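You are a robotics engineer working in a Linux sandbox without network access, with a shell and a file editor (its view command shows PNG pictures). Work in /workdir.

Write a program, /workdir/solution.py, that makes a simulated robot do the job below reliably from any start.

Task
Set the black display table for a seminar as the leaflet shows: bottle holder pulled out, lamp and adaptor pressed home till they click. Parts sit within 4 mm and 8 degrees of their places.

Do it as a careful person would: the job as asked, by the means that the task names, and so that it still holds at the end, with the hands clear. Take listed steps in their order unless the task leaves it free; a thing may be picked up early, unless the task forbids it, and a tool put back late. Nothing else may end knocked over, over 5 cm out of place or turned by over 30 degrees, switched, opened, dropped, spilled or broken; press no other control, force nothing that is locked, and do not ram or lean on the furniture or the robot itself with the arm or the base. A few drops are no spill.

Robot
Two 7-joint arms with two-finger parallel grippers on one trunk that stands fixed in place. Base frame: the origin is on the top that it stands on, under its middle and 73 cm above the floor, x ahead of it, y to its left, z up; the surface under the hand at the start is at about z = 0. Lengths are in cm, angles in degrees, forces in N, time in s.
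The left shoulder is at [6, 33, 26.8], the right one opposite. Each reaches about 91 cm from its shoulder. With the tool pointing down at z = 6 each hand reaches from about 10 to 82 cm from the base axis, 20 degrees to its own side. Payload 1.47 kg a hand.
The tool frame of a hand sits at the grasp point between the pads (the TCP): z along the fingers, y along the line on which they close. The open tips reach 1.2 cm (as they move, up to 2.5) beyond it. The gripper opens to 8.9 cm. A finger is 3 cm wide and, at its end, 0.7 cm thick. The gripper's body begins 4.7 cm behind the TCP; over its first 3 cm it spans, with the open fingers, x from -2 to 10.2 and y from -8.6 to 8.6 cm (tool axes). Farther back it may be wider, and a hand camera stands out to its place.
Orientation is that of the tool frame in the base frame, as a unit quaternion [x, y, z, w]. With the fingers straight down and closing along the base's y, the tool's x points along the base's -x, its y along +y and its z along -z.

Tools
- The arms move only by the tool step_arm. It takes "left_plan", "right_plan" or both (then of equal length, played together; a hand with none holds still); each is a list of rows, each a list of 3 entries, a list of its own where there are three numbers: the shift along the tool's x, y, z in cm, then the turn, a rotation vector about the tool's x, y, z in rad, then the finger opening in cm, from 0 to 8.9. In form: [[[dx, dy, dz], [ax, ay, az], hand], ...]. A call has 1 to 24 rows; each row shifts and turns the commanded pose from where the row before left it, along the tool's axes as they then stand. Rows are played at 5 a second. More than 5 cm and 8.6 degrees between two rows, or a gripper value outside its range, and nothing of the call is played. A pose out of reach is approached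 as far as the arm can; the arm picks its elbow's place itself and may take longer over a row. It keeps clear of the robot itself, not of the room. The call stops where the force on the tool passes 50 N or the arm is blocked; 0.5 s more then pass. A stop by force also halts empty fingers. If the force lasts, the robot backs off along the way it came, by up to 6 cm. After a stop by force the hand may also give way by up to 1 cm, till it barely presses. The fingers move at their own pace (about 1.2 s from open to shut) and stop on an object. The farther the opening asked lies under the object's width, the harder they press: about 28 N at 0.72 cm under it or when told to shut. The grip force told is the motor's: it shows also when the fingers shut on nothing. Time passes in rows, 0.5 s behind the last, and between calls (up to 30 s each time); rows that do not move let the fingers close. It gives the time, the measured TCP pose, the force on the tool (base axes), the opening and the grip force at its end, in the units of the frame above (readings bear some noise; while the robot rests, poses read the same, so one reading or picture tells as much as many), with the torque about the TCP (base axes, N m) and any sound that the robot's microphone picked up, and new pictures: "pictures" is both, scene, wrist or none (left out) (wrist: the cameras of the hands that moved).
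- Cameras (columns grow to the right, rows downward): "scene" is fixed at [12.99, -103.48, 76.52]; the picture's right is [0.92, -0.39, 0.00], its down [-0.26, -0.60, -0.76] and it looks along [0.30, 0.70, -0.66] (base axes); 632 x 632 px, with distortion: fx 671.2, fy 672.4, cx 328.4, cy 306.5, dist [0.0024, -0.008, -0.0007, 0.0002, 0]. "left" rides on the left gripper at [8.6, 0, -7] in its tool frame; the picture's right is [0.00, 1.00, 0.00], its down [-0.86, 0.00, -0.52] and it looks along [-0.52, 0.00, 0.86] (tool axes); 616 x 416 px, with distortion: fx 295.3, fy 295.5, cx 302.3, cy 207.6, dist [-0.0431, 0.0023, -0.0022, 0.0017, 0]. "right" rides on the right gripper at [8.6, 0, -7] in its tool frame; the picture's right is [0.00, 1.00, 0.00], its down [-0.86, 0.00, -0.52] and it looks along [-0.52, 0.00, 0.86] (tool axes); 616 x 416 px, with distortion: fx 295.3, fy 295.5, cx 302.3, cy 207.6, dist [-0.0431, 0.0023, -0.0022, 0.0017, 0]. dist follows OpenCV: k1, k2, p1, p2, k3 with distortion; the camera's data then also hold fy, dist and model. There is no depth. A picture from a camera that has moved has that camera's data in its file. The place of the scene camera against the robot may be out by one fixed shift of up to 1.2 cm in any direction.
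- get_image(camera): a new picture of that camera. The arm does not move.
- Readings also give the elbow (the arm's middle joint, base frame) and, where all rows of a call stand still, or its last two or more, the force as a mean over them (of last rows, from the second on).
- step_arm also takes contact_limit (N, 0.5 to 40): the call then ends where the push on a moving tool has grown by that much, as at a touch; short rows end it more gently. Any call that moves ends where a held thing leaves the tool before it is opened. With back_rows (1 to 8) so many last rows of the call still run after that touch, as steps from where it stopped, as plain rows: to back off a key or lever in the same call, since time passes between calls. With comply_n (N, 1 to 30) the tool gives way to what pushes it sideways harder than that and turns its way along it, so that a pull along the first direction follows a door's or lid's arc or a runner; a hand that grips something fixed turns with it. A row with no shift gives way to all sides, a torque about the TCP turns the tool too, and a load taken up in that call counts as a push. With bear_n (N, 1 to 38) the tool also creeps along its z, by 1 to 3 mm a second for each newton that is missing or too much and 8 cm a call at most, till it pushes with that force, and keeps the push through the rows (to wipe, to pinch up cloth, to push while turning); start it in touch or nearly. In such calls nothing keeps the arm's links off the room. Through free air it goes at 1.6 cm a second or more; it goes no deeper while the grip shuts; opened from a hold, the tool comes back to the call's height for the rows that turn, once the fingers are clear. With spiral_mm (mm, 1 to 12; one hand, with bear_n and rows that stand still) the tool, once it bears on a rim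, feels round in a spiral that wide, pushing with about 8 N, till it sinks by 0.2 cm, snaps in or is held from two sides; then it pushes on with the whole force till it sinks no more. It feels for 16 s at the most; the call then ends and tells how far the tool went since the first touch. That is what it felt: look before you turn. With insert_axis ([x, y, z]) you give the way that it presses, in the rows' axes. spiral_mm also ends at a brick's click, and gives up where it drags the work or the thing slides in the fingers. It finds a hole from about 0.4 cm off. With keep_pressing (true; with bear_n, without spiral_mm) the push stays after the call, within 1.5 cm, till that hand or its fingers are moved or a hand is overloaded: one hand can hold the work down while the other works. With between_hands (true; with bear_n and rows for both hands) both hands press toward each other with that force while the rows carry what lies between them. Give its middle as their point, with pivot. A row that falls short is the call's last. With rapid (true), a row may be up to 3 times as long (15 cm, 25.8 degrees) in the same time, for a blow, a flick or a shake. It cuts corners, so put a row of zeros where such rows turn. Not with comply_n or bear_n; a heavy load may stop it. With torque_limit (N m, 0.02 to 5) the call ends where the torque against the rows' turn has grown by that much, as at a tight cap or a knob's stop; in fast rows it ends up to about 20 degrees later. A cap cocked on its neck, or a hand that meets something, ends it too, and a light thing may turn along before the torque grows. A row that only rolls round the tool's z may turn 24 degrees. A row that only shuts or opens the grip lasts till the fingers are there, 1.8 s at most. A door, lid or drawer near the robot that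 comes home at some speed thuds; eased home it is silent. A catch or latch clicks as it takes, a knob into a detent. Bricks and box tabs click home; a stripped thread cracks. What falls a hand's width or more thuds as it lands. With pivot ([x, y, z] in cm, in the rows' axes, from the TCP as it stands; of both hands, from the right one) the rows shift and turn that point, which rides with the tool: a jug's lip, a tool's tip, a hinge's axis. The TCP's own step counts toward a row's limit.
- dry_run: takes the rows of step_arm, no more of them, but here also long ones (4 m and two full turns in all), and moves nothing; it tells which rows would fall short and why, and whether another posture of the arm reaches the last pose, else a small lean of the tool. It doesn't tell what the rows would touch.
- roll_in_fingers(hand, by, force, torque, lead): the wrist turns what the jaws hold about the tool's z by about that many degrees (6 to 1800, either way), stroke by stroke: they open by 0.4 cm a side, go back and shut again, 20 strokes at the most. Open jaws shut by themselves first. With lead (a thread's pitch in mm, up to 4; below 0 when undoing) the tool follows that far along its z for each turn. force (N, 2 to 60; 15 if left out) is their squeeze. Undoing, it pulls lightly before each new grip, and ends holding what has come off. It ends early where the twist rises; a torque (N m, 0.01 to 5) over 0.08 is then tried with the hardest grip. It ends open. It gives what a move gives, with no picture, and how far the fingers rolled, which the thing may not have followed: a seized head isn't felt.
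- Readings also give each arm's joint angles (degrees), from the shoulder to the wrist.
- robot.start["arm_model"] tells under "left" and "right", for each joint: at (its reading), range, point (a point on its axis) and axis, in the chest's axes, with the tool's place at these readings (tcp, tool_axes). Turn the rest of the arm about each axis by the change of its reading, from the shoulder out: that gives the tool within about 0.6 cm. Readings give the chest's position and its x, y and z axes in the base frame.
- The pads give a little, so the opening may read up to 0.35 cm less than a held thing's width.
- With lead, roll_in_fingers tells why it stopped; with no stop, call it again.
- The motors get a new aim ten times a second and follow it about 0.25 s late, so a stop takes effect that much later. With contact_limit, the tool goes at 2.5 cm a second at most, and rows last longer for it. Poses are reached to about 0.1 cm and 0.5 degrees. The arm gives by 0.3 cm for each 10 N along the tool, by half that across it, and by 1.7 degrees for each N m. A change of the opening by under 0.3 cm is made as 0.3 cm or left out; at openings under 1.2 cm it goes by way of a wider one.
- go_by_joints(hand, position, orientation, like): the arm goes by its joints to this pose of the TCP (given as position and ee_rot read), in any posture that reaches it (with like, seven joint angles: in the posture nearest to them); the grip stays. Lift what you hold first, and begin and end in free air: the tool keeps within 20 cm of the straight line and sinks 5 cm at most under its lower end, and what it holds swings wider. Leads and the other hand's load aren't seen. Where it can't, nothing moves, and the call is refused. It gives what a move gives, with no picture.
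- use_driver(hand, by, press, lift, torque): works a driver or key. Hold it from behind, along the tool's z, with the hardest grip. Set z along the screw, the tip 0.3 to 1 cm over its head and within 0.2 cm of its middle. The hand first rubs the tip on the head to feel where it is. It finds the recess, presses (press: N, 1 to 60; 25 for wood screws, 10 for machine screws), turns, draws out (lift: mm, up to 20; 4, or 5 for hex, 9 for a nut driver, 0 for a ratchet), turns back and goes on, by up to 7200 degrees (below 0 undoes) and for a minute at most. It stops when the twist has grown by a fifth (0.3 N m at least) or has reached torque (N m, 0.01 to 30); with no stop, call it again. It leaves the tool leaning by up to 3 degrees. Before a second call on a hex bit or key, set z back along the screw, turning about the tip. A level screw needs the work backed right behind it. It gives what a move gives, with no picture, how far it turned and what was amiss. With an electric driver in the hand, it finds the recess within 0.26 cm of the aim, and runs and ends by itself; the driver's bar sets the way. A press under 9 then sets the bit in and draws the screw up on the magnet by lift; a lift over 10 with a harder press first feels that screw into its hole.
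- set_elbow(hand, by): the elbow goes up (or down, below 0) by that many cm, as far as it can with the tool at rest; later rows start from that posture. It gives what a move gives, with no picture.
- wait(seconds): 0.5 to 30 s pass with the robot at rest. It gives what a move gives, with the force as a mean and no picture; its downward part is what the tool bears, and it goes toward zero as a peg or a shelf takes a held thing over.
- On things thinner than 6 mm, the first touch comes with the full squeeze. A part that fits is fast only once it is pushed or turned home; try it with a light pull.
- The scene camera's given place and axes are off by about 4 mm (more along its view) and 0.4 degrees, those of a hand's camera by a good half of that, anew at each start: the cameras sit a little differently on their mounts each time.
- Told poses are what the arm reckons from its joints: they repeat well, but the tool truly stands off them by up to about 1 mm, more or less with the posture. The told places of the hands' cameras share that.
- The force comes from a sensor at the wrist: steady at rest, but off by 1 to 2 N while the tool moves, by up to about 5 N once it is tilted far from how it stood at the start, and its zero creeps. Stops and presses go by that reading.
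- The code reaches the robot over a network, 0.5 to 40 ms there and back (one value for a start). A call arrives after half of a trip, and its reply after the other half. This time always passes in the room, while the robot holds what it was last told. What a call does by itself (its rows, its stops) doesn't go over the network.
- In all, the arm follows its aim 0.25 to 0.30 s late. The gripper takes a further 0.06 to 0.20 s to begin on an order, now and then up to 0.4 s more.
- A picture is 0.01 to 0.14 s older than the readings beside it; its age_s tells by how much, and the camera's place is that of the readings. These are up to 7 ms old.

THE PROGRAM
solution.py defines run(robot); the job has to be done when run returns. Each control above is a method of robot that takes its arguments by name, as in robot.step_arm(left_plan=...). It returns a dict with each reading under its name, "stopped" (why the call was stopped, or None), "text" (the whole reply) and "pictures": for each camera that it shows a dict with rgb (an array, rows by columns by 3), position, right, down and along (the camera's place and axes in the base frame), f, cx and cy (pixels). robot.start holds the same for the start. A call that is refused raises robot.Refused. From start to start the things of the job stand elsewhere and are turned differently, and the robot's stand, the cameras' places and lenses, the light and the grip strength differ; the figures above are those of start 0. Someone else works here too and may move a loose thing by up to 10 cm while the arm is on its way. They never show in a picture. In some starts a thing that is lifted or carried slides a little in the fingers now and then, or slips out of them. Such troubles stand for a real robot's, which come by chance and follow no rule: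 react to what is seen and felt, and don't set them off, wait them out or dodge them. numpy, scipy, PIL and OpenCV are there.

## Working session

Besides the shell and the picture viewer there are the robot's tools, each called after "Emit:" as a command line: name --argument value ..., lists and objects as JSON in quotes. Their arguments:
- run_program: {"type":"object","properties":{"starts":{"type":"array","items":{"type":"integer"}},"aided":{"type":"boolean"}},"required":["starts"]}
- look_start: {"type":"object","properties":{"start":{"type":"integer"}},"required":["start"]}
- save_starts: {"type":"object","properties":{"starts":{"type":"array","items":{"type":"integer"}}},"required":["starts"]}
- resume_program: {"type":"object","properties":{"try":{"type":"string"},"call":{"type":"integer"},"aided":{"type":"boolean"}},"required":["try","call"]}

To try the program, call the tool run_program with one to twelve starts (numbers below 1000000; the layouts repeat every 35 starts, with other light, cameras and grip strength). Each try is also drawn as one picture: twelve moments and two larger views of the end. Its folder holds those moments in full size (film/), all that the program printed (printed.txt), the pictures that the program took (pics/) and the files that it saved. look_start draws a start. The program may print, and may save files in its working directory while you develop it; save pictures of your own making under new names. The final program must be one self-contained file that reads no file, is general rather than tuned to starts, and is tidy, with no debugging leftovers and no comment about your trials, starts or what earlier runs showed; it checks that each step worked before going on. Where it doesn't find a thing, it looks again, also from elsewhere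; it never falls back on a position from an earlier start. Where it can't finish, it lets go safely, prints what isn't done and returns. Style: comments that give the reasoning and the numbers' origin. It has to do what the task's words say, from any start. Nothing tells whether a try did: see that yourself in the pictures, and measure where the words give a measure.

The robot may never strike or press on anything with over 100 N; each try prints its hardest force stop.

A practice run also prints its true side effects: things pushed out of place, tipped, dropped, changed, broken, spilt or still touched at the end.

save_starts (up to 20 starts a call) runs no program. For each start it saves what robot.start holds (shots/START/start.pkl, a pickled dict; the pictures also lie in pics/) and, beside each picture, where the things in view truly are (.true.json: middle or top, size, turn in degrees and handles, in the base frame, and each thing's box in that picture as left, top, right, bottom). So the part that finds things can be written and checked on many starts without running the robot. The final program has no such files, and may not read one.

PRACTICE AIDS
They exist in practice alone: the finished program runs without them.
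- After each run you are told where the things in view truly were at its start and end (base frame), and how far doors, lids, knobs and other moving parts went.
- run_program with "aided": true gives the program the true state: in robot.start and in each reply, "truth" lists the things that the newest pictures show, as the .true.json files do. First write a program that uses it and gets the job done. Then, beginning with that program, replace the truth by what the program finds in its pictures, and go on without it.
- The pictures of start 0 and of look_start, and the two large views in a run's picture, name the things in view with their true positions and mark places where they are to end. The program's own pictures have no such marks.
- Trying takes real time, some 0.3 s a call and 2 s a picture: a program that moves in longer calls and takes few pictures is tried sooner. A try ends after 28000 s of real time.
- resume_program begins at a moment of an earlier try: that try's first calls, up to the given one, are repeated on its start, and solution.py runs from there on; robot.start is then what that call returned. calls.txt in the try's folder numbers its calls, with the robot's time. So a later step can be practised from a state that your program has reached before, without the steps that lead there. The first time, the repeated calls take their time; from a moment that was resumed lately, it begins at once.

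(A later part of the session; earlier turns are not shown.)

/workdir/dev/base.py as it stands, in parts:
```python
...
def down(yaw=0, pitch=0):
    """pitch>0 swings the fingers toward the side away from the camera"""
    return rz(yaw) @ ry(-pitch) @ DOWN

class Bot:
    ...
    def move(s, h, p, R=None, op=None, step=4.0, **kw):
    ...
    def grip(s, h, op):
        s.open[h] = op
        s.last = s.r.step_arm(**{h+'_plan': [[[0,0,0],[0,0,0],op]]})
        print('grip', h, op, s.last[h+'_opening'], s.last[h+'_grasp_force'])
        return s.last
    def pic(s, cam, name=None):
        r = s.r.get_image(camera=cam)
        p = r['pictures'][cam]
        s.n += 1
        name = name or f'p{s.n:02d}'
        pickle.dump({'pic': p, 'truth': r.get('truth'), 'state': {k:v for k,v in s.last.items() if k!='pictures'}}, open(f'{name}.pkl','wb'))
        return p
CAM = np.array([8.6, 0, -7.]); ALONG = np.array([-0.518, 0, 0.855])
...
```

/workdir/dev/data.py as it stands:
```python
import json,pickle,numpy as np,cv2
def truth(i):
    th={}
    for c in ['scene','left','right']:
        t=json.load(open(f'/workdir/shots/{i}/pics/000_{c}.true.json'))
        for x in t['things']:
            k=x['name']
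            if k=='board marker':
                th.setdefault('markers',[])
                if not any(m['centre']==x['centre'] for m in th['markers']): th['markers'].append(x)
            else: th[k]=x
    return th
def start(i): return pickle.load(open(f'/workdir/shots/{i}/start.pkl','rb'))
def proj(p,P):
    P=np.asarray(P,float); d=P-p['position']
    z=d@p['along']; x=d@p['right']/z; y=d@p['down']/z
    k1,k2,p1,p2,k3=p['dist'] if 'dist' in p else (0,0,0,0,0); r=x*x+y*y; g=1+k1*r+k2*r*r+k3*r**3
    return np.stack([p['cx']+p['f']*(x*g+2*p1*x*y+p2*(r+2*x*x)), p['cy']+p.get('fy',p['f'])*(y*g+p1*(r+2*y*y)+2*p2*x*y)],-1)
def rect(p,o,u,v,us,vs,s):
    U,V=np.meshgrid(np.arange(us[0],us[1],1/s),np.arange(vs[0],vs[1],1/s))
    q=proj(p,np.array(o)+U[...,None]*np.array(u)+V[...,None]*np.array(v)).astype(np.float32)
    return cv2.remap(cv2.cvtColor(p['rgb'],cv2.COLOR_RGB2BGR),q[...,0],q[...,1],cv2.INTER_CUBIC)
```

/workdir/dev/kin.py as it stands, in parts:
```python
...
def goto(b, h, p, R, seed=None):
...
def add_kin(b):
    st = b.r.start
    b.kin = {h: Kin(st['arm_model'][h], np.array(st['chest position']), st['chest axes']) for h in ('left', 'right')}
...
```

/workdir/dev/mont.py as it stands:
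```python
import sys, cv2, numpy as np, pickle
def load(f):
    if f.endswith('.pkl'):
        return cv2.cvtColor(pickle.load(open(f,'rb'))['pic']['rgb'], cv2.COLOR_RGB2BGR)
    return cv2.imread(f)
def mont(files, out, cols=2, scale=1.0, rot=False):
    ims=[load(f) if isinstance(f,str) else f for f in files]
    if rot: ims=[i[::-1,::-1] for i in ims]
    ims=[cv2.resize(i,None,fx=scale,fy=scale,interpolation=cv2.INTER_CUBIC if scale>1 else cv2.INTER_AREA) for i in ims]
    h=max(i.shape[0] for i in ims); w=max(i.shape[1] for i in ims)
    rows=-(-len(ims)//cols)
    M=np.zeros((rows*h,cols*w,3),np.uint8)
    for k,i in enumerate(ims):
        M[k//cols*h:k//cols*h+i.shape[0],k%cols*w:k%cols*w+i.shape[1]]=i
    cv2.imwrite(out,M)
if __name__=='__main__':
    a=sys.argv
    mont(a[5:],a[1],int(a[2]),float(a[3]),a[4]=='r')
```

View /workdir/v/a.png

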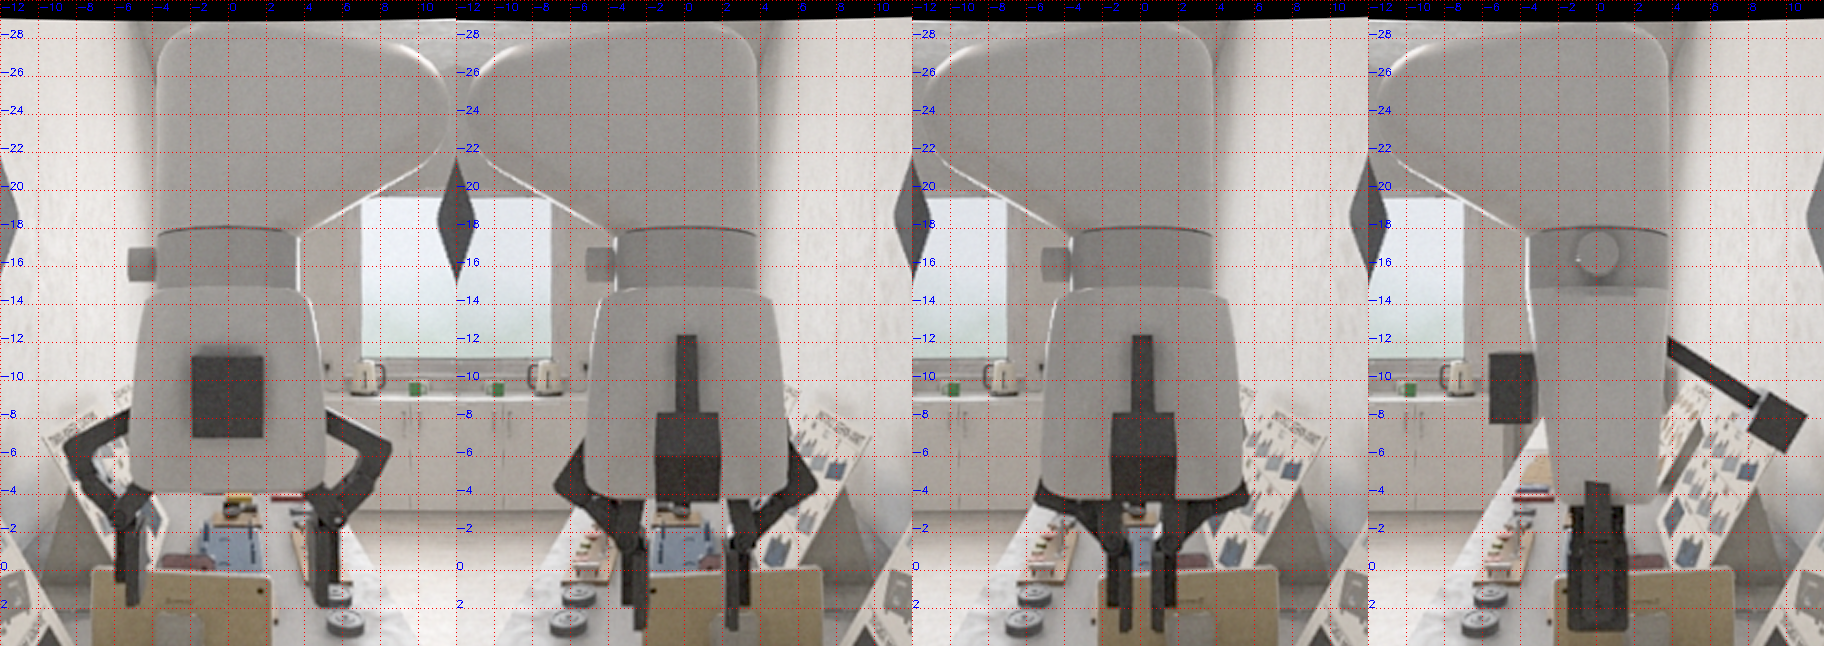

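```bash
cd /workdir; cat >> dev/data.py <<'E'
def grid(im,us,vs,s,step=2):
    for u in np.arange(np.ceil(us[0]/step)*step,us[1],step):
        x=int(round((u-us[0])*s)); im[::5,x]=(0,0,255); cv2.putText(im,f'{u:g}',(x+1,10),0,.35,(255,255,0),1)
    for v in np.arange(np.ceil(vs[0]/step)*step,vs[1],step):
        y=int(round((v-vs[0])*s)); im[y,::5]=(0,0,255); cv2.putText(im,f'{v:g}',(0,y-1),0,.35,(255,255,0),1)
    return im
def pk(run,n): return pickle.load(open(f'/workdir/runs/{run}/{n}.pkl','rb'))
def gam(im,g=.6): return (255*(im/255.)**g).astype(np.uint8)
E
python3 - <<'E'
import sys; sys.path.insert(0,'dev')
from data import *; from mont import *
ims=[]
for n,us in (('t1',(-10,22)),('t2',(16,48))):
    p=pk('005_start1',n)['pic']; vs=(-10,9)
    im=gam(rect(p,[35.5,-3.6,6.7],[0,-1,0],[-1,0,0],us,vs,40))
    ims.append(grid(im,us,vs,40,1))
mont(ims,'v/a.png',1,1)
E
```

```text
(no output)
```

View /workdir/v/a.png

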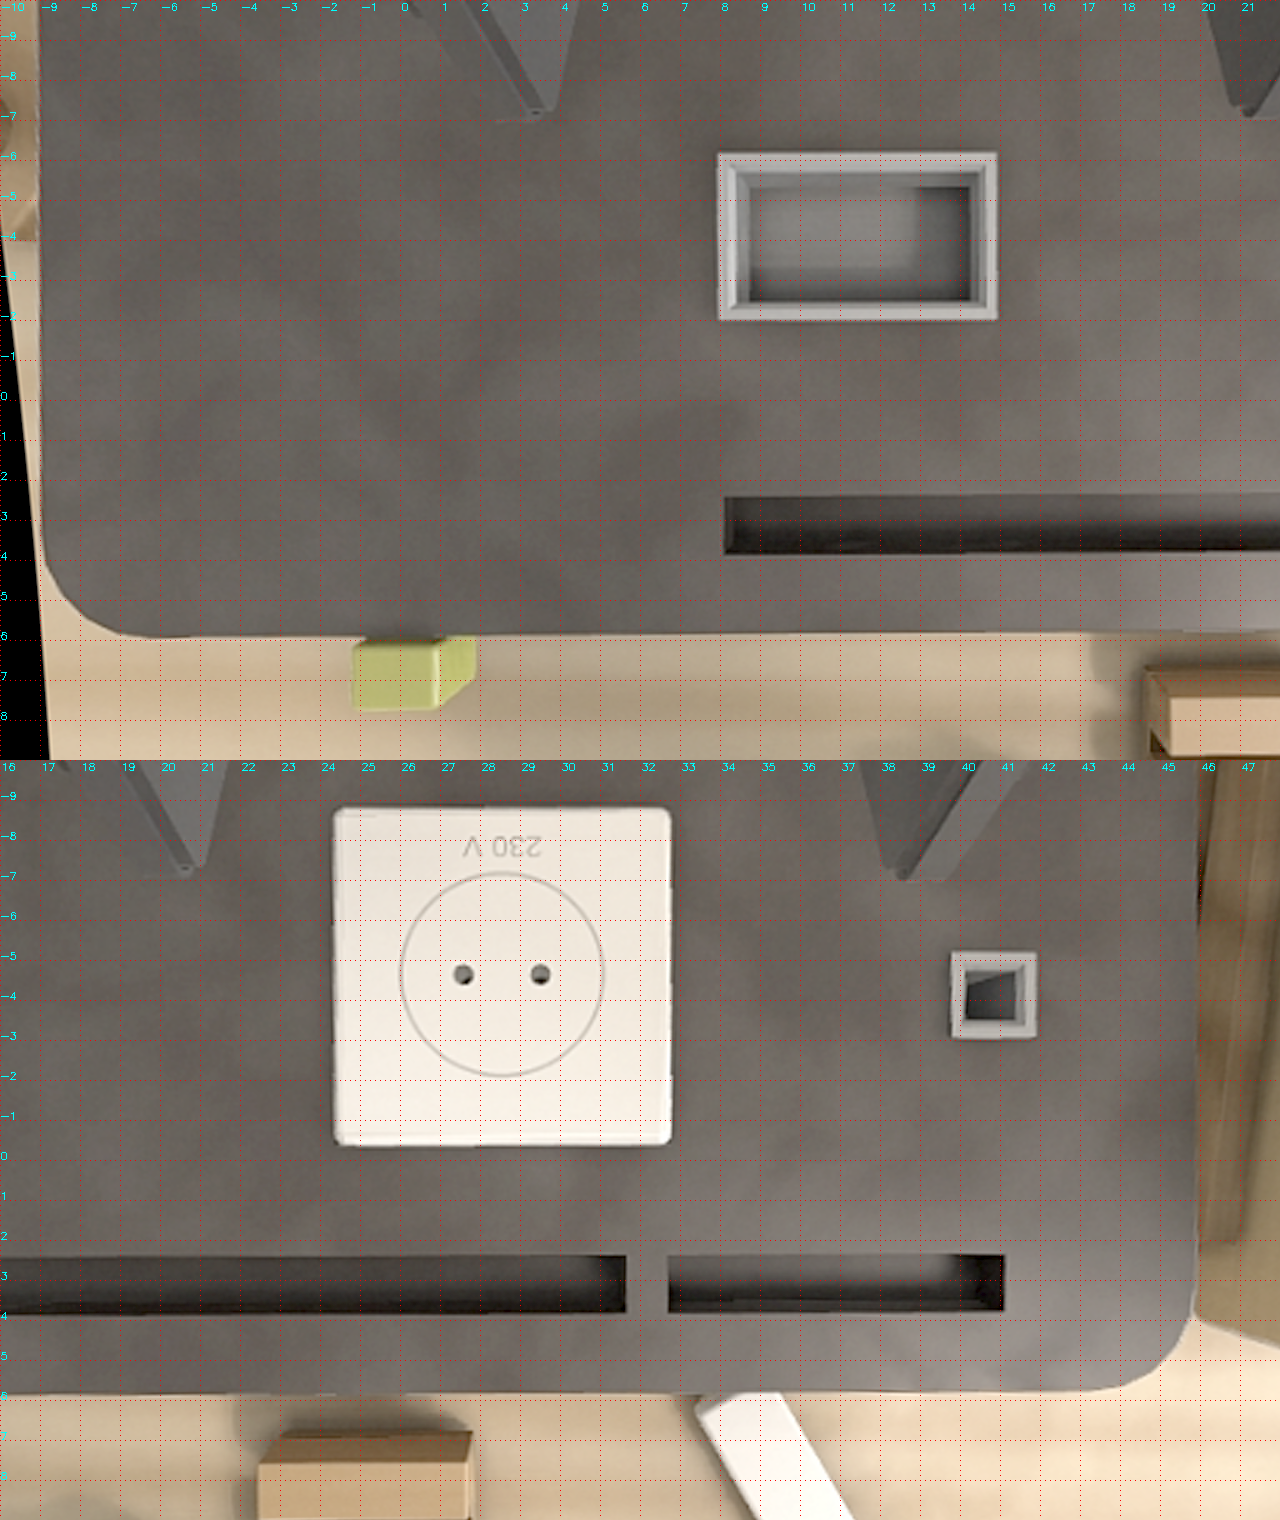

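```bash
cd /workdir; df -h . | tail -1; free -g | head -2; mkdir -p src; cat > src/10_geometry.py <<'E'
import itertools

import cv2
import numpy as np
from scipy.spatial.transform import Rotation

HANDS = ("left", "right")
UP = np.array([0.0, 0.0, 1.0])


class Trouble(Exception):
    """A step did not work; the message says what was seen or felt."""


# ---------------------------------------------------------------------------
# Poses: 4 x 4 matrices, lengths in cm, angles in degrees unless named otherwise
# ---------------------------------------------------------------------------

def at(x=0.0, y=0.0, z=0.0):
    pose = np.eye(4)
    pose[:3, 3] = x, y, z
    return pose


def turn(axis, degrees):
    i, j = {"x": (1, 2), "y": (2, 0), "z": (0, 1)}[axis]
    c, s = np.cos(np.radians(degrees)), np.sin(np.radians(degrees))
    pose = np.eye(4)
    pose[i, i], pose[i, j], pose[j, i], pose[j, j] = c, -s, s, c
    return pose


def flat(x, y, yaw, z=0.0):
    return at(x, y, z) @ turn("z", yaw)


def twist(six):
    """The pose made of a shift (cm) and a rotation vector (rad)."""
    pose = at(*six[:3])
    pose[:3, :3] = cv2.Rodrigues(np.array(six[3:], float))[0]
    return pose


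def rotation_vector(pose):
    return Rotation.from_matrix(pose[:3, :3]).as_rotvec()


def inverse(pose):
    back = np.eye(4)
    back[:3, :3] = pose[:3, :3].T
    back[:3, 3] = -pose[:3, :3].T @ pose[:3, 3]
    return back


def carry(pose, points):
    return np.asarray(points, float) @ pose[:3, :3].T + pose[:3, 3]


def place_of(pose):
    return pose[:3, 3]


def yaw_of(pose):
    return np.degrees(np.arctan2(pose[1, 0], pose[0, 0]))


def length(vectors):
    return np.linalg.norm(vectors, axis=-1)


def unit(vectors):
    return vectors / np.maximum(length(vectors), 1e-9)[..., None]


def gap(a, b):
    """Distance (cm) and angle (degrees) between two poses."""
    return length(place_of(a) - place_of(b)), np.degrees(length(rotation_vector(inverse(a) @ b)))


def between(a, b, share):
    """The pose that share of the way from a to b, along a straight line."""
    pose = a @ twist([0, 0, 0, *(share * rotation_vector(inverse(a) @ b))])
    pose[:3, 3] = place_of(a) + share * (place_of(b) - place_of(a))
    return pose


# Fingers straight down, closing along y, the hand's camera on the robot's side.
DOWN = turn("y", 180)
E
cat > src/50_arm.py <<'E'
# ---------------------------------------------------------------------------
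# The arms' kinematics and outline
# ---------------------------------------------------------------------------

WIDE = 8.9


def tip_reach(opening):
    """How far the tips stand beyond the TCP: the fingers swing on 5.5 cm links,
    from 1.2 cm when open to 2.5 cm when shut."""
    return np.sqrt(5.5 ** 2 - (opening / 2 - 0.9) ** 2) - 3.0


def hand_spheres(opening):
    """The hand as spheres (x, y, z, radius) in the tool frame, sized from pictures
    of one hand taken by the other. The first FINGER_SPHERES are the pads."""
    half, tip = opening / 2, tip_reach(opening)
    spheres = []
    for side in (-1, 1):
        spheres += [(x, side * (half + 0.35), tip - back, 0.35)
                    for x in (-1.15, -0.4, 0.4, 1.15) for back in (0.35, 1.0)]
        spheres += [(x, side * (half + 0.65), tip - back, 0.65)
                    for x in (-0.95, 0, 0.95) for back in (1.9, 2.9)]
    for side in (-1, 1):
        knuckle = np.array([half + 1.2, tip - 4.3])
        corner = np.array([4.1 + 0.39 * opening, -4.3 - 0.033 * opening ** 2])
        spheres += [(x, side * (half + 1.0), tip - 4.1, 1.0) for x in (-0.6, 0.6)]
        for share in (0.35, 0.7, 1.0):
            y, z = knuckle + share * (corner - knuckle)
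            spheres.append((0, side * y, z, 0.75 + 0.4 * share))
        spheres.append((0, side * (corner[0] + 4.5) / 2, (corner[1] - 8.5) / 2, 1.1))
        spheres += [(x, side * y, -5.9, 1.5) for x in (-1.3, 1.3) for y in (1.3, 3.8)]
        spheres += [(0, side * 2.1, -9.0, 3.3), (0, side * 1.3, -12.5, 3.8),
                    (-4.2, side * 0.8, -9.5, 2.3)]
    spheres += [(9.4, 0, -7.8, 2.1), (7.0, 0, -9.8, 1.2), (5.0, 0, -11.2, 1.2), (0, -4.3, -16.5, 1.3)]
    spheres += [(0, 0, z, 4.0) for z in (-16, -19, -22, -25)]
    return np.array(spheres)


FINGER_SPHERES = 28


def moved_spheres(pose, spheres):
    return np.column_stack([carry(pose, spheres[:, :3]), spheres[:, 3]])


class Chain:
    """One arm's joints, from robot.start['arm_model']. Angles in rad."""

    def __init__(self, start, hand):
        model = start["arm_model"][hand]
        chest = at(*start["chest position"])
        chest[:3, :3] = np.array(start["chest axes"], float).T
        self.zero = np.radians(model["at"])
        self.low, self.high = np.radians(model["range"]).T
        self.points = carry(chest, model["point"])
        self.axes = unit(np.array(model["axis"]) @ chest[:3, :3].T)
        self.tool = at(*carry(chest, model["tcp"]))
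        self.tool[:3, :3] = Rotation.from_matrix(
            chest[:3, :3] @ np.array(model["tool_axes"]).T).as_matrix()
        self.cross = np.array([np.cross(np.eye(3), axis) for axis in self.axes])
        self.shoulder = self.points[0]
        # The arms are built alike, but one counts its odd joints the other way.
        self.sense = np.sign(self.axes[0, 2])

    def forward(self, joints):
        """The tool's pose, and a point on each joint's axis with that axis."""
        angle = (joints - self.zero)[:, None, None]
        turns = np.eye(3) + np.sin(angle) * self.cross + (1 - np.cos(angle)) * self.cross @ self.cross
        rotation, shift = np.eye(3), np.zeros(3)
        points, axes = np.empty((7, 3)), np.empty((7, 3))
        for i in range(7):
            points[i] = rotation @ self.points[i] + shift
            axes[i] = rotation @ self.axes[i]
            rotation = rotation @ turns[i]
            shift = points[i] - rotation @ self.points[i]
        tool = at(*(rotation @ place_of(self.tool) + shift))
        tool[:3, :3] = rotation @ self.tool[:3, :3]
        return tool, points, axes

    def follow(self, pose, joints):
        """The joints near the given ones that put the tool at pose, else None.
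        Joint 3, which swings the elbow, stays."""
        joints, free = joints.copy(), [0, 1, 3, 4, 5, 6]
        for _ in range(25):
            tool, points, axes = self.forward(joints)
            # 30 cm, about a link's length, weighs as much as one radian.
            error = np.r_[(place_of(pose) - place_of(tool)) / 30,
                          rotation_vector(pose[:3, :3] @ tool[:3, :3].T)]
            if length(error) < 1e-3:
                return joints
            slope = np.vstack([np.cross(axes, place_of(tool) - points).T / 30, axes.T])[:, free]
            step = np.linalg.solve(slope.T @ slope + 1e-4 * np.eye(6), slope.T @ error)
            joints[free] += step / max(1.0, np.abs(step[:-1]).max() / 0.6)
        return None

    def room(self, joints):
        """Degrees to the nearest joint limit."""
        return np.degrees(min((joints - self.low).min(), (self.high - joints).min()))

    def solve(self, pose, swing=0.0):
        """Elbow-up joints for pose, with joint 3 at swing degrees, else None."""
        wrist = carry(pose, [0, 0, -24.7]) - self.shoulder
        if length(wrist) > 73:
            return None
        bearing = np.arctan2(wrist[1], wrist[0])
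        swing = np.radians(swing)
        joints = np.array([self.sense * bearing - 0.7 * swing, -0.3, swing, 2.0, 0, 1.4, 0])
        rolled = rotation_vector(inverse(self.forward(joints)[0]) @ pose)[2]
        joints[6] = self.sense * rolled
        joints = self.follow(pose, joints)
        if joints is None:
            return None
        joints[6] = (joints[6] + np.pi) % (2 * np.pi) - np.pi
        return joints if self.room(joints) > 1.5 else None

    def link_spheres(self, points, axes):
        """The links as spheres. Each bulges to one side of the arm's plane."""
        shoulder, top, elbow, wrist = points[1], points[2], points[3], points[5]
        upper = unit(top - shoulder)
        fore = axes[4] * np.sign(axes[4] @ (wrist - elbow))
        foot = shoulder * [1, 1, 0]
        rows = [(foot + z * UP, 5.0) for z in (2, 7, 12, 17, 22)]
        rows += [(shoulder, 5.2), (shoulder + 5 * axes[1], 5.2), (shoulder + 5.5 * axes[1] + 7 * upper, 5.0),
                 (shoulder + 2 * axes[1] + 14 * upper, 5.0), (shoulder + 21 * upper, 4.8),
                 (elbow, 5.0), (elbow - 6 * axes[3], 5.0),
                 ((elbow + wrist - 24 * fore) / 2 - 6 * axes[3], 4.8),
                 (wrist - 23 * fore - 2 * axes[3], 4.6), (wrist - 17 * fore, 4.2),
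                 (wrist - 12 * fore + 2 * axes[5], 4.2), (wrist - 6 * fore + 6 * axes[5], 4.0),
                 (wrist + 6 * axes[5], 4.2), (wrist, 4.4)]
        return np.array([[*centre, radius] for centre, radius in rows])
E
cat > dev/build.py <<'E'
import glob,sys
def source(dev=(), skip=()):
    return '\n\n'.join(open(f).read() for f in sorted(glob.glob('/workdir/src/*.py')) if not any(s in f for s in skip)) + ''.join('\n\n'+open('/workdir/dev/'+d).read() for d in dev)
def load(dev=()):
    import types
    m=types.ModuleType('sol'); src=source(dev); open('/tmp/sol_built.py','w').write(src)
    exec(compile(src,'/tmp/sol_built.py','exec'),m.__dict__); sys.modules['sol']=m; return m
if __name__=='__main__':
    open('/workdir/solution.py','w').write(source(sys.argv[1:]))
E
python3 - <<'E'
import sys; sys.path.insert(0,'dev')
from data import *; from mont import *; import build
S=build.load()
ims=[]
def draw(p,st,model):
    im=cv2.cvtColor(p['rgb'],cv2.COLOR_RGB2BGR).copy()
    for h in ('left','right'):
        ch=S.Chain(model,h); T,P,A=ch.forward(np.radians(st[h+'_joint angles']))
        sp=np.vstack([ch.link_spheres(P,A),S.moved_spheres(T,S.hand_spheres(st[h+'_opening']))[28:]])
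        q=ch.solve(T,st[h+'_joint angles'][2]); print(None if q is None else (np.degrees(q)-st[h+'_joint angles']).round(1))
        for s in sp:
            z=(s[:3]-p['position'])@p['along']
            if z>12:
                c=proj(p,s[:3])
                if abs(c).max()<1500: cv2.circle(im,tuple(int(v) for v in c),int(p['f']*s[3]/z),(0,0,255),1)
    return im
for i in (9,18,30):
    d=start(i); ims.append(draw(d['pictures']['scene'],d,d))
for n in ('g0','mast0','mast1'):
    d=pk('006_start1',n); ims.append(draw(d['pic'],d['state'],start(1)))
mont(ims,'v/a.png',3,1)
E
```

```text
/dev/vda        252G  1.6G   80G   2% /
               total        used        free      shared  buff/cache   available
Mem:               3           0           3           0           0           3
[-0. -0.  0.  0. -0. -0.  0.]
[-0. -0.  0.  0.  0.  0. -0.]
[ 0. -0.  0.  0. -0. -0.  0.]
[-0.  0.  0.  0.  0. -0. -0.]
[-0.  0.  0.  0.  0. -0. -0.]
[-0. -0.  0.  0.  0. -0.  0.]
[ 0. -0. -0.  0. -0. -0.  0.]
[ 0. -0.  0.  0. -0.  0. -0.]
[-0. -0.  0.  0.  0. -0. -0.]
[ 0. -0.  0.  0. -0.  0. -0.]
[-0. -0.  0.  0.  0. -0. -0.]
[-0. -0.  0. -0. -0.  0. -0.]
```

View /workdir/v/a.png

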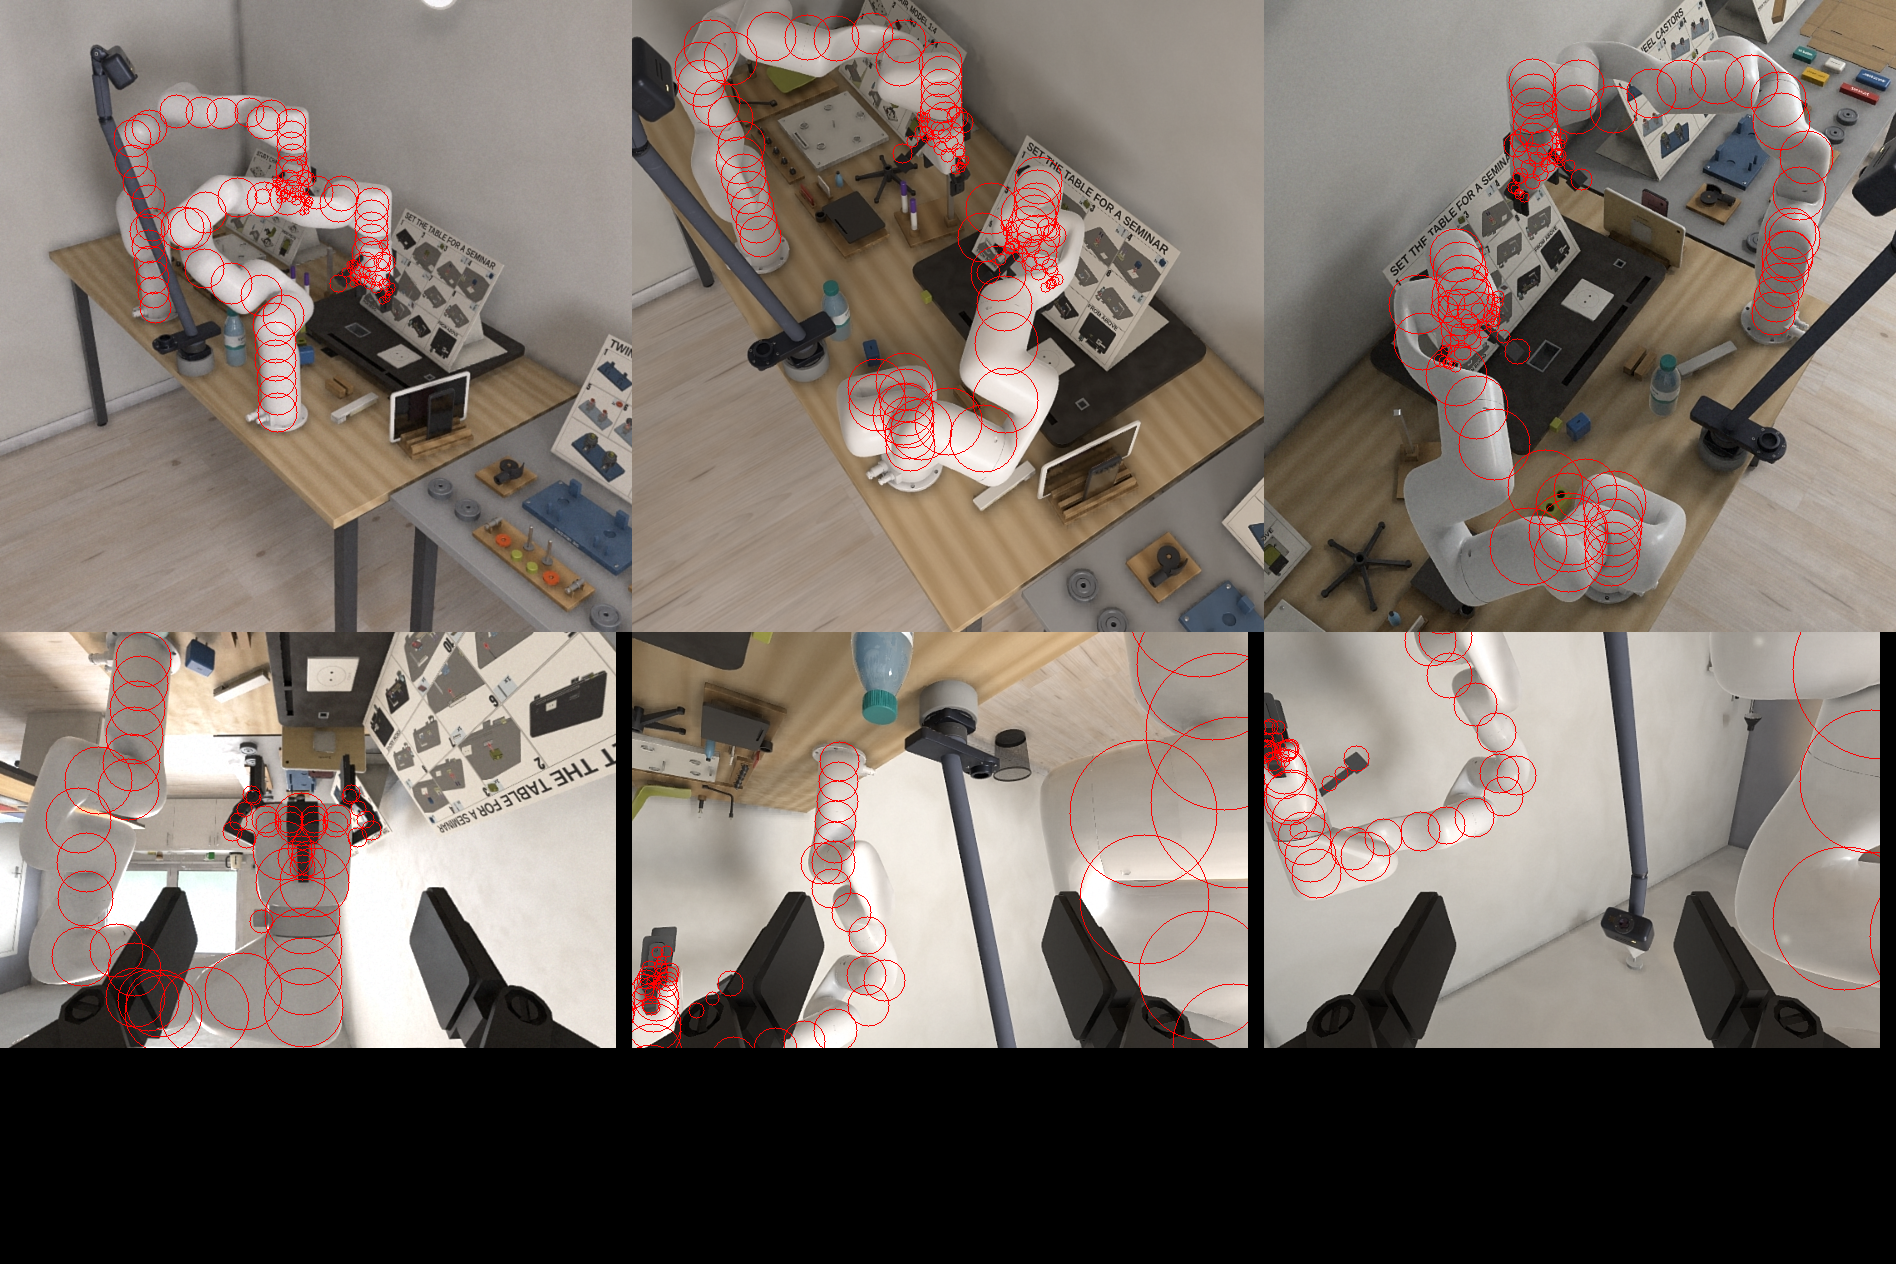

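```bash
cd /workdir; python3 - <<'E'
s=open('src/50_arm.py').read()
a=s.index('        foot = shoulder'); b=s.index('        return np.array([[*centre')
s=s[:a]+'''        foot, side = shoulder * [1, 1, 0], self.sense * axes
        rows = [(foot + z * UP, 5.0) for z in (2, 7, 12, 17, 22)]
        rows += [(shoulder, 5.2), (shoulder + 7.5 * side[1], 5.0), (shoulder + 7.5 * side[1] + 7 * upper, 4.8),
                 (shoulder + 3 * side[1] + 14 * upper, 5.0), (shoulder + 21 * upper, 4.8),
                 (elbow, 5.0), (elbow - 7 * side[3], 4.8),
                 ((elbow + wrist - 24 * fore) / 2 - 7 * side[3], 4.5),
                 (wrist - 23 * fore - 2 * side[3], 4.6), (wrist - 17 * fore, 4.2),
                 (wrist - 12 * fore - 2 * side[5], 4.2), (wrist - 6 * fore - 6 * side[5], 3.8),
                 (wrist - 6 * side[5], 4.0), (wrist, 4.4)]
'''+s[b:]
s=s.replace("# The arms are built alike, but one counts its odd joints the other way.","# The arms are mirror images: one counts its odd joints the other way.")
open('src/50_arm.py','w').write(s)
E
python3 - <<'E'
import sys; sys.path.insert(0,'dev')
from data import *; from mont import *; import build
S=build.load()
ims=[]
MAST=np.array([(0,0,3,4.6),(0,0,8,4),(0,0,12,3.0),(4,0,12,3.0),(-6,0,12,3.2)]+[(1.5-13.5*t,0,14+52*t,1.6) for t in np.linspace(0,1,12)]+[(-11,0,78,5)])
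def draw(p,st,model):
    im=cv2.cvtColor(p['rgb'],cv2.COLOR_RGB2BGR).copy()
    sp=[MAST]
    for h in ('left','right'):
        ch=S.Chain(model,h); T,P,A=ch.forward(np.radians(st[h+'_joint angles']))
        sp.append(ch.link_spheres(P,A))
    for s in np.vstack(sp):
            z=(s[:3]-p['position'])@p['along']
            if z>12:
                c=proj(p,s[:3])
                if abs(c).max()<1500: cv2.circle(im,tuple(int(v) for v in c),int(p['f']*s[3]/z),(0,0,255),1)
    return im
for i in (9,18,30):
    d=start(i); ims.append(draw(d['pictures']['scene'],d,d)[:520])
for n in ('g0','mast0','mast2'):
    d=pk('006_start1',n); ims.append(draw(d['pic'],d['state'],start(1)))
mont(ims,'v/a.png',3,.9)
E
```

```text
(no output)
```

View /workdir/v/a.png

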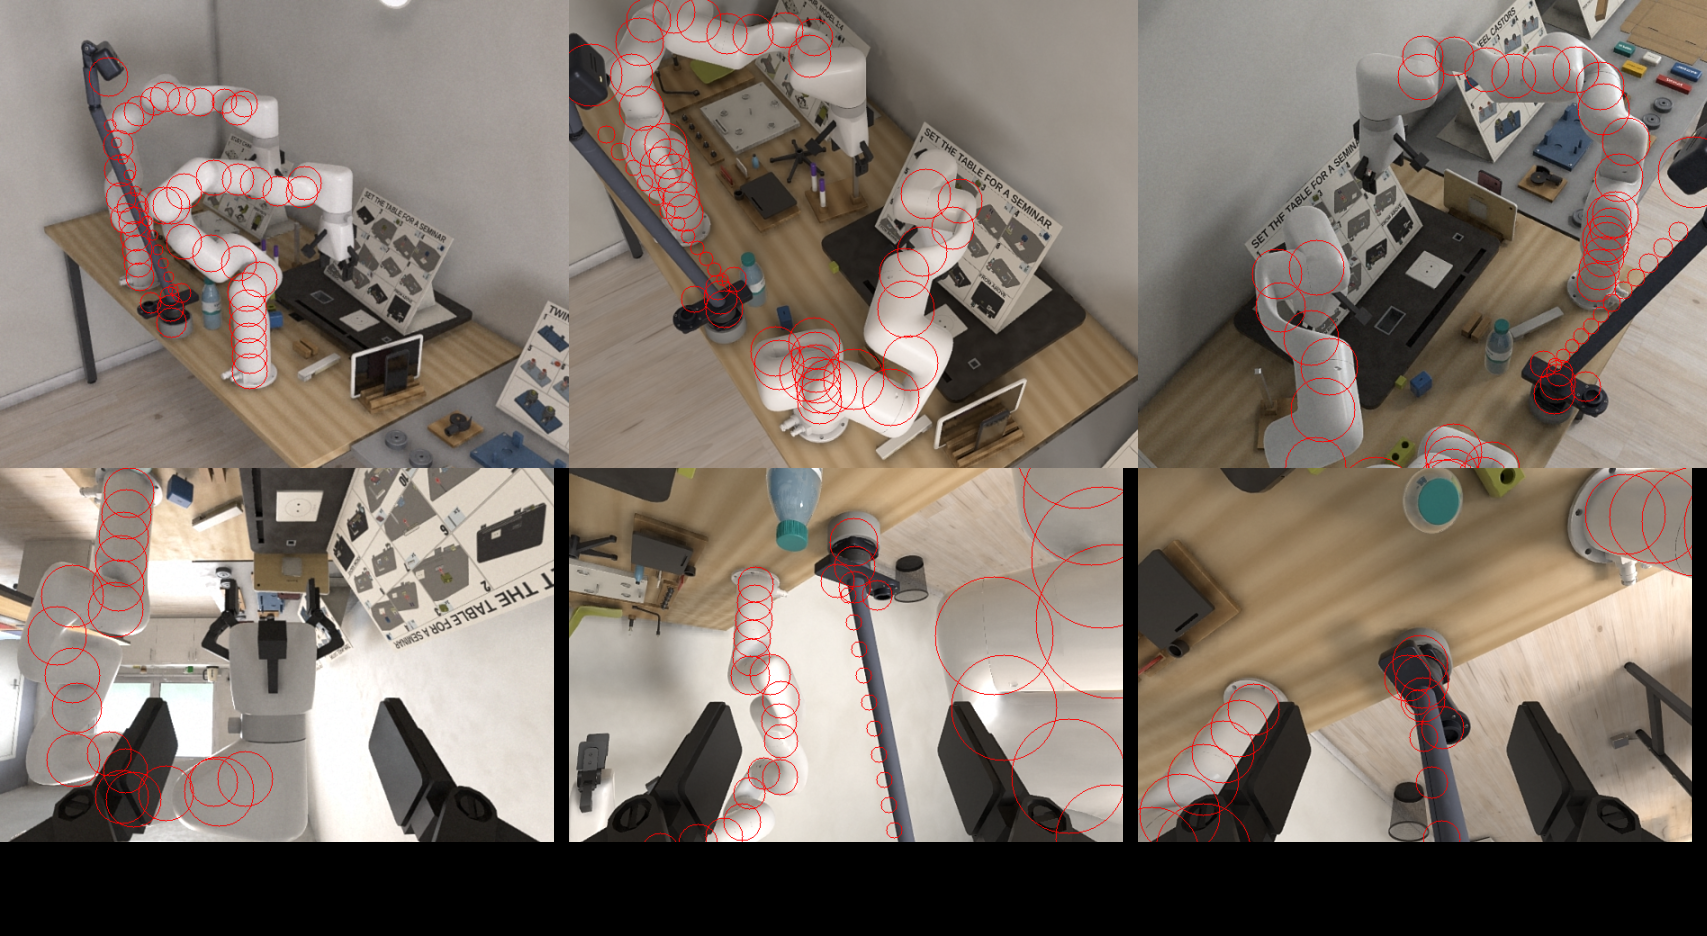

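```bash
cd /workdir; cat > dev/e4.py <<'E'
def wlook(b, h, *a):
    R = down(a[2], a[3])
    if goto(b, h, np.array(a[0], float) - R @ (CAM + ALONG*a[1]), R):
        b.last = b.r.wait(seconds=0.5)
        return b.pic(h, a[4])
def run(robot):
    b = Bot(robot); add_kin(b)
    goto(b, 'left', [25, 45, 40], down(60))
    goto(b, 'right', [35, -25, 40], down(-40))
    wlook(b, 'right', [38,-25,6.7], 26, -20, 0, 'c0')
    wlook(b, 'right', [38,-35,6.7], 26, -90, 0, 'c1')
    wlook(b, 'right', [36,-30,6.7], 32, -180, -20, 'c2')
    wlook(b, 'right', [36,-28,6.7], 26, 90, 0, 'c3')
    wlook(b, 'right', [38,-20,6.7], 26, 90, -20, 'c4')
    wlook(b, 'right', [38,-38,6.7], 18, -30, -10, 'c5')
    wlook(b, 'right', [33,-42,6.7], 16, -90, 10, 's0')
    wlook(b, 'right', [33,-35,6.7], 16, -90, 10, 's1')
    wlook(b, 'right', [33,-35,6.7], 16, -90, -25, 's2')
    wlook(b, 'right', [33,-35,6.7], 16, -30, 0, 's3')
    wlook(b, 'right', [36,-16,6.7], 18, -30, -10, 'c6')
    # touch tests with shut fingers
    b.grip('right', 0)
    for name, xy, z in (('top', [36.5, -22], 6.7), ('plate', [39.5, -29.2], 7.6), ('top2', [36.5, -40], 6.7)):
        goto(b, 'right', [*xy, 14], down(-90))
        b.move('right', [*xy, z+3.3])
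        b.move('right', [*xy, z+1.5], step=0.1, contact_limit=3)
        print(name, b.last['text'][:100].replace('\n', ' | '), b.last['right_position'], b.last['right_wrist_force'])
        for k in range(2):
            b.last = robot.wait(seconds=0.5); print('wait', b.last['right_position'], b.last['right_wrist_force'])
        for dz in (0, 0.2, 0.2, 0, 0, -0.2, -0.2, -0.2):
            b.last = robot.step_arm(right_plan=[[[0,0,dz],[0,0,0],0]]); print(' row', dz, b.last['right_position'], b.last['right_wrist_force'])
        b.move('right', [*xy, 14])
    b.grip('right', 8.9)
    goto(b, 'right', [35, -35, 35], down(-90))
    goto(b, 'right', [25, -55, 40], down(-120))
    goto(b, 'left', [25, 15, 35], down(0))
    wlook(b, 'left', [29,-3.6,4], 22, -40, 40, 'u0')
    goto(b, 'left', [25, 15, 35], down(0))
    wlook(b, 'left', [38,-10,6.7], 26, 0, 0, 'lc0')
    wlook(b, 'left', [38,-20,6.7], 26, -90+360, 0, 'lc1')
    wlook(b, 'left', [36,-15,6.7], 26, 90, 0, 'lc2')
    wlook(b, 'left', [34,-15,6.7], 32, 180, -20, 'lc3')
E
cat dev/base.py dev/kin.py dev/e4.py > solution.py
cat >> solution.py <<'E'
import builtins
_f = open('log.txt', 'w')
def print(*a): builtins.print(*a, file=_f, flush=True)
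E
```

```text
(no output)
```

Emit:
run_program --starts '[1]'

```text
start 1: the program ran to its end; ended at 120 s after 98 calls; force stops 0; side effects: none; picture: runs/007_start1/film.png
truly, at the start (base frame, cm): small bottle middle [19.5, -12.0, 8.3], turned 79.0 degrees; display tablet middle [40.5, -55.2, 8.1], turned -7.0 degrees; phone middle [39.9, -59.9, 8.2], turned -7.0 degrees; board marker middle [47.5, 18.1, 7.1], turned -127.0 degrees; board marker middle [44.0, 13.3, 7.1], turned -127.0 degrees; pen block middle [19.0, -20.3, 2.2], turned -170.0 degrees; lamp post middle [51.2, 7.6, 9.7], turned -127.0 degrees; lamp head middle [22.0, -42.4, 1.0], turned -150.0 degrees; mains adaptor middle [17.1, -31.3, 3.0], turned -43.0 degrees; leaflet middle [58.0, -25.9, 20.0], turned -90.0 degrees; display table bottle holder middle [35.5, -3.6, 5.0], slid to 0.0 (shut 0.0, open 8.6); marker board middle [49.4, 12.7, 1.8], turned -127.0 degrees; device block middle [40.2, -57.6, 1.5], turned -97.0 degrees; adaptor rest middle [23.9, -27.6, 1.3], turned -90.0 degrees
truly, at the end (base frame, cm): small bottle middle [19.5, -12.0, 8.3], turned 79.0 degrees; display tablet middle [40.5, -55.2, 8.1], turned -7.0 degrees; phone middle [39.9, -59.9, 8.2], turned -7.0 degrees; board marker middle [47.5, 18.1, 7.1], turned -127.0 degrees; board marker middle [44.0, 13.3, 7.1], turned -127.0 degrees; pen block middle [19.0, -20.3, 2.2], turned -170.0 degrees; lamp post middle [51.2, 7.6, 9.7], turned -127.0 degrees; lamp head middle [22.0, -42.4, 1.0], turned -150.0 degrees; mains adaptor middle [17.1, -31.3, 3.0], turned -43.0 degrees; display table bottle holder middle [35.5, -3.6, 5.0], slid to 0.0 (shut 0.0, open 8.6); leaflet middle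 [58.0, -25.9, 20.0], turned -90.0 degrees; adaptor rest middle [23.9, -27.6, 1.3], turned -90.0 degrees; device block middle [40.2, -57.6, 1.5], turned -97.0 degrees; marker board middle [49.4, 12.7, 1.8], turned -127.0 degrees; grey castor wheel middle [18.3, -71.8, 0.9], turned -90.0 degrees; castor body middle [32.4, -77.3, 2.8], turned -90.0 degrees
truly, parts that move: display table bottle holder slides from 0 (shut) to 86 (open) mm: 0 at the start, 0 to 0 on the way, 0 at the end
```

```bash
cd /workdir; R=runs/007_start1; grep -vE "^(goto|grip)" $R/log.txt | cut -c1-200 | head -36;  python3 dev/mont.py v/a.png 3 1.0 r $R/s0.pkl $R/s1.pkl $R/s2.pkl $R/s3.pkl $R/c6.pkl $R/u0.pkl; python3 -c "
import cv2
i=cv2.imread('v/a.png'); cv2.imwrite('v/a.png',(255*(i/255.)**.55).astype('uint8'))"
```

```text
move right [ 36.5 -22.   10. ] err [-0.04  0.02  0.02] 0.14 F [-0.2, -0.1, -0.2] J [19.2, -15.5, 0.8, 156.5, 0.3, 39.0, -70.3] t 46.0
STOP stopped in row 10 (right hand): the force on the tool changed by as much as was asked; the commanded pose now lies on the row's line, as far along as the tool got
move right [ 36.5 -22.    8.2] err [-0.03  0.01  0.95] 0.0 F [-0.2, -0.1, 0.3] J [19.2, -14.1, 0.7, 157.0, 0.3, 37.0, -70.3] t 48.6
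top clock: 48.6 | left_position: [25.04, 44.99, 39.97] | left_ee_rot: [-0.5, 0.866, -0.001, 0.0] | left_wrist_ [36.47, -21.99, 9.15] [-0.2, -0.1, 0.3]
wait [36.47, -21.99, 9.15] [-0.3, -0.1, 0.0]
wait [36.47, -21.98, 9.15] [-0.2, -0.1, 0.0]
 row 0 [36.47, -21.98, 9.15] [-0.1, -0.3, 0.0]
 row 0.2 [36.49, -21.98, 9.15] [-2.1, -0.8, 5.0]
 row 0.2 [36.49, -21.98, 9.15] [-4.9, -1.9, 10.4]
 row 0 [36.49, -21.98, 9.15] [-5.0, -1.9, 10.3]
 row 0 [36.49, -21.98, 9.15] [-5.0, -2.0, 10.3]
 row -0.2 [36.49, -21.98, 9.15] [-2.7, -1.0, 5.4]
 row -0.2 [36.5, -21.98, 9.15] [-0.1, -0.1, 0.3]
 row -0.2 [36.5, -21.98, 9.34] [-0.2, -0.2, -0.1]
move right [ 36.5 -22.   14. ] err [-0.1   0.01  0.04] 0.0 F [0.0, -0.2, -0.2] J [19.2, -21.5, 0.6, 153.8, 0.3, 47.6, -70.4] t 57.6
move right [ 39.5 -29.2  10.9] err [-0.03 -0.02  0.04] 0.16 F [0.2, -0.5, -0.7] J [6.3, -14.3, 0.2, 153.5, 0.1, 40.8, -83.6] t 59.4
STOP stopped in row 17 (right hand): the force on the tool changed by as much as was asked; the commanded pose now lies on the row's line, as far along as the tool got
move right [ 39.5 -29.2   9.1] err [ 0.02 -0.03  0.35] 0.0 F [-0.5, -0.3, 0.4] J [6.3, -11.9, 0.1, 154.3, 0.0, 37.5, -83.6] t 63.4
plate clock: 63.4 | left_position: [25.04, 44.99, 39.97] | left_ee_rot: [-0.5, 0.866, -0.001, 0.0] | left_wrist_ [39.52, -29.23, 9.45] [-0.5, -0.3, 0.4]
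wait [39.53, -29.23, 9.45] [-0.3, -0.1, 0.0]
wait [39.53, -29.23, 9.45] [-0.2, -0.1, 0.1]
 row 0 [39.53, -29.23, 9.45] [-0.2, 0.0, 0.2]
 row 0.2 [39.54, -29.23, 9.45] [-2.1, -0.4, 4.8]
 row 0.2 [39.54, -29.23, 9.45] [-2.8, -0.8, 8.9]
 row 0 [39.54, -29.23, 9.45] [-2.9, -0.6, 8.7]
 row 0 [39.54, -29.23, 9.45] [-2.8, -0.7, 8.7]
 row -0.2 [39.54, -29.23, 9.45] [-0.6, -0.3, 4.1]
 row -0.2 [39.45, -29.23, 9.46] [-0.4, 0.0, 0.2]
 row -0.2 [39.44, -29.2, 9.64] [-0.2, -0.1, -0.2]
move right [ 39.5 -29.2  14. ] err [ 0.   -0.02 -0.02] 0.11 F [0.0, -0.2, -0.2] J [6.4, -18.5, 0.0, 151.3, 0.0, 47.1, -83.6] t 72.4
move right [ 36.5 -40.   10. ] err [ 0.03  0.04 -0.05] 0.11 F [-0.2, 0.1, 0.0] J [-12.5, -17.7, -0.3, 158.5, -0.2, 39.2, -102.7] t 74.6
STOP stopped in row 10 (right hand): the force on the tool changed by as much as was asked; the commanded pose now lies on the row's line, as far along as the tool got
move right [ 36.5 -40.    8.2] err [0.01 0.08 0.95] 0.0 F [-0.3, -0.1, 0.4] J [-12.4, -16.4, -0.4, 159.1, -0.2, 37.3, -102.7] t 77.2
top2 clock: 77.2 | left_position: [25.04, 44.99, 39.97] | left_ee_rot: [-0.5, 0.866, -0.001, 0.0] | left_wrist_ [36.51, -39.92, 9.15] [-0.3, -0.1, 0.4]
wait [36.53, -39.92, 9.15] [-0.1, 0.1, 0.2]
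wait [36.53, -39.92, 9.15] [0.1, -0.2, 0.0]
```

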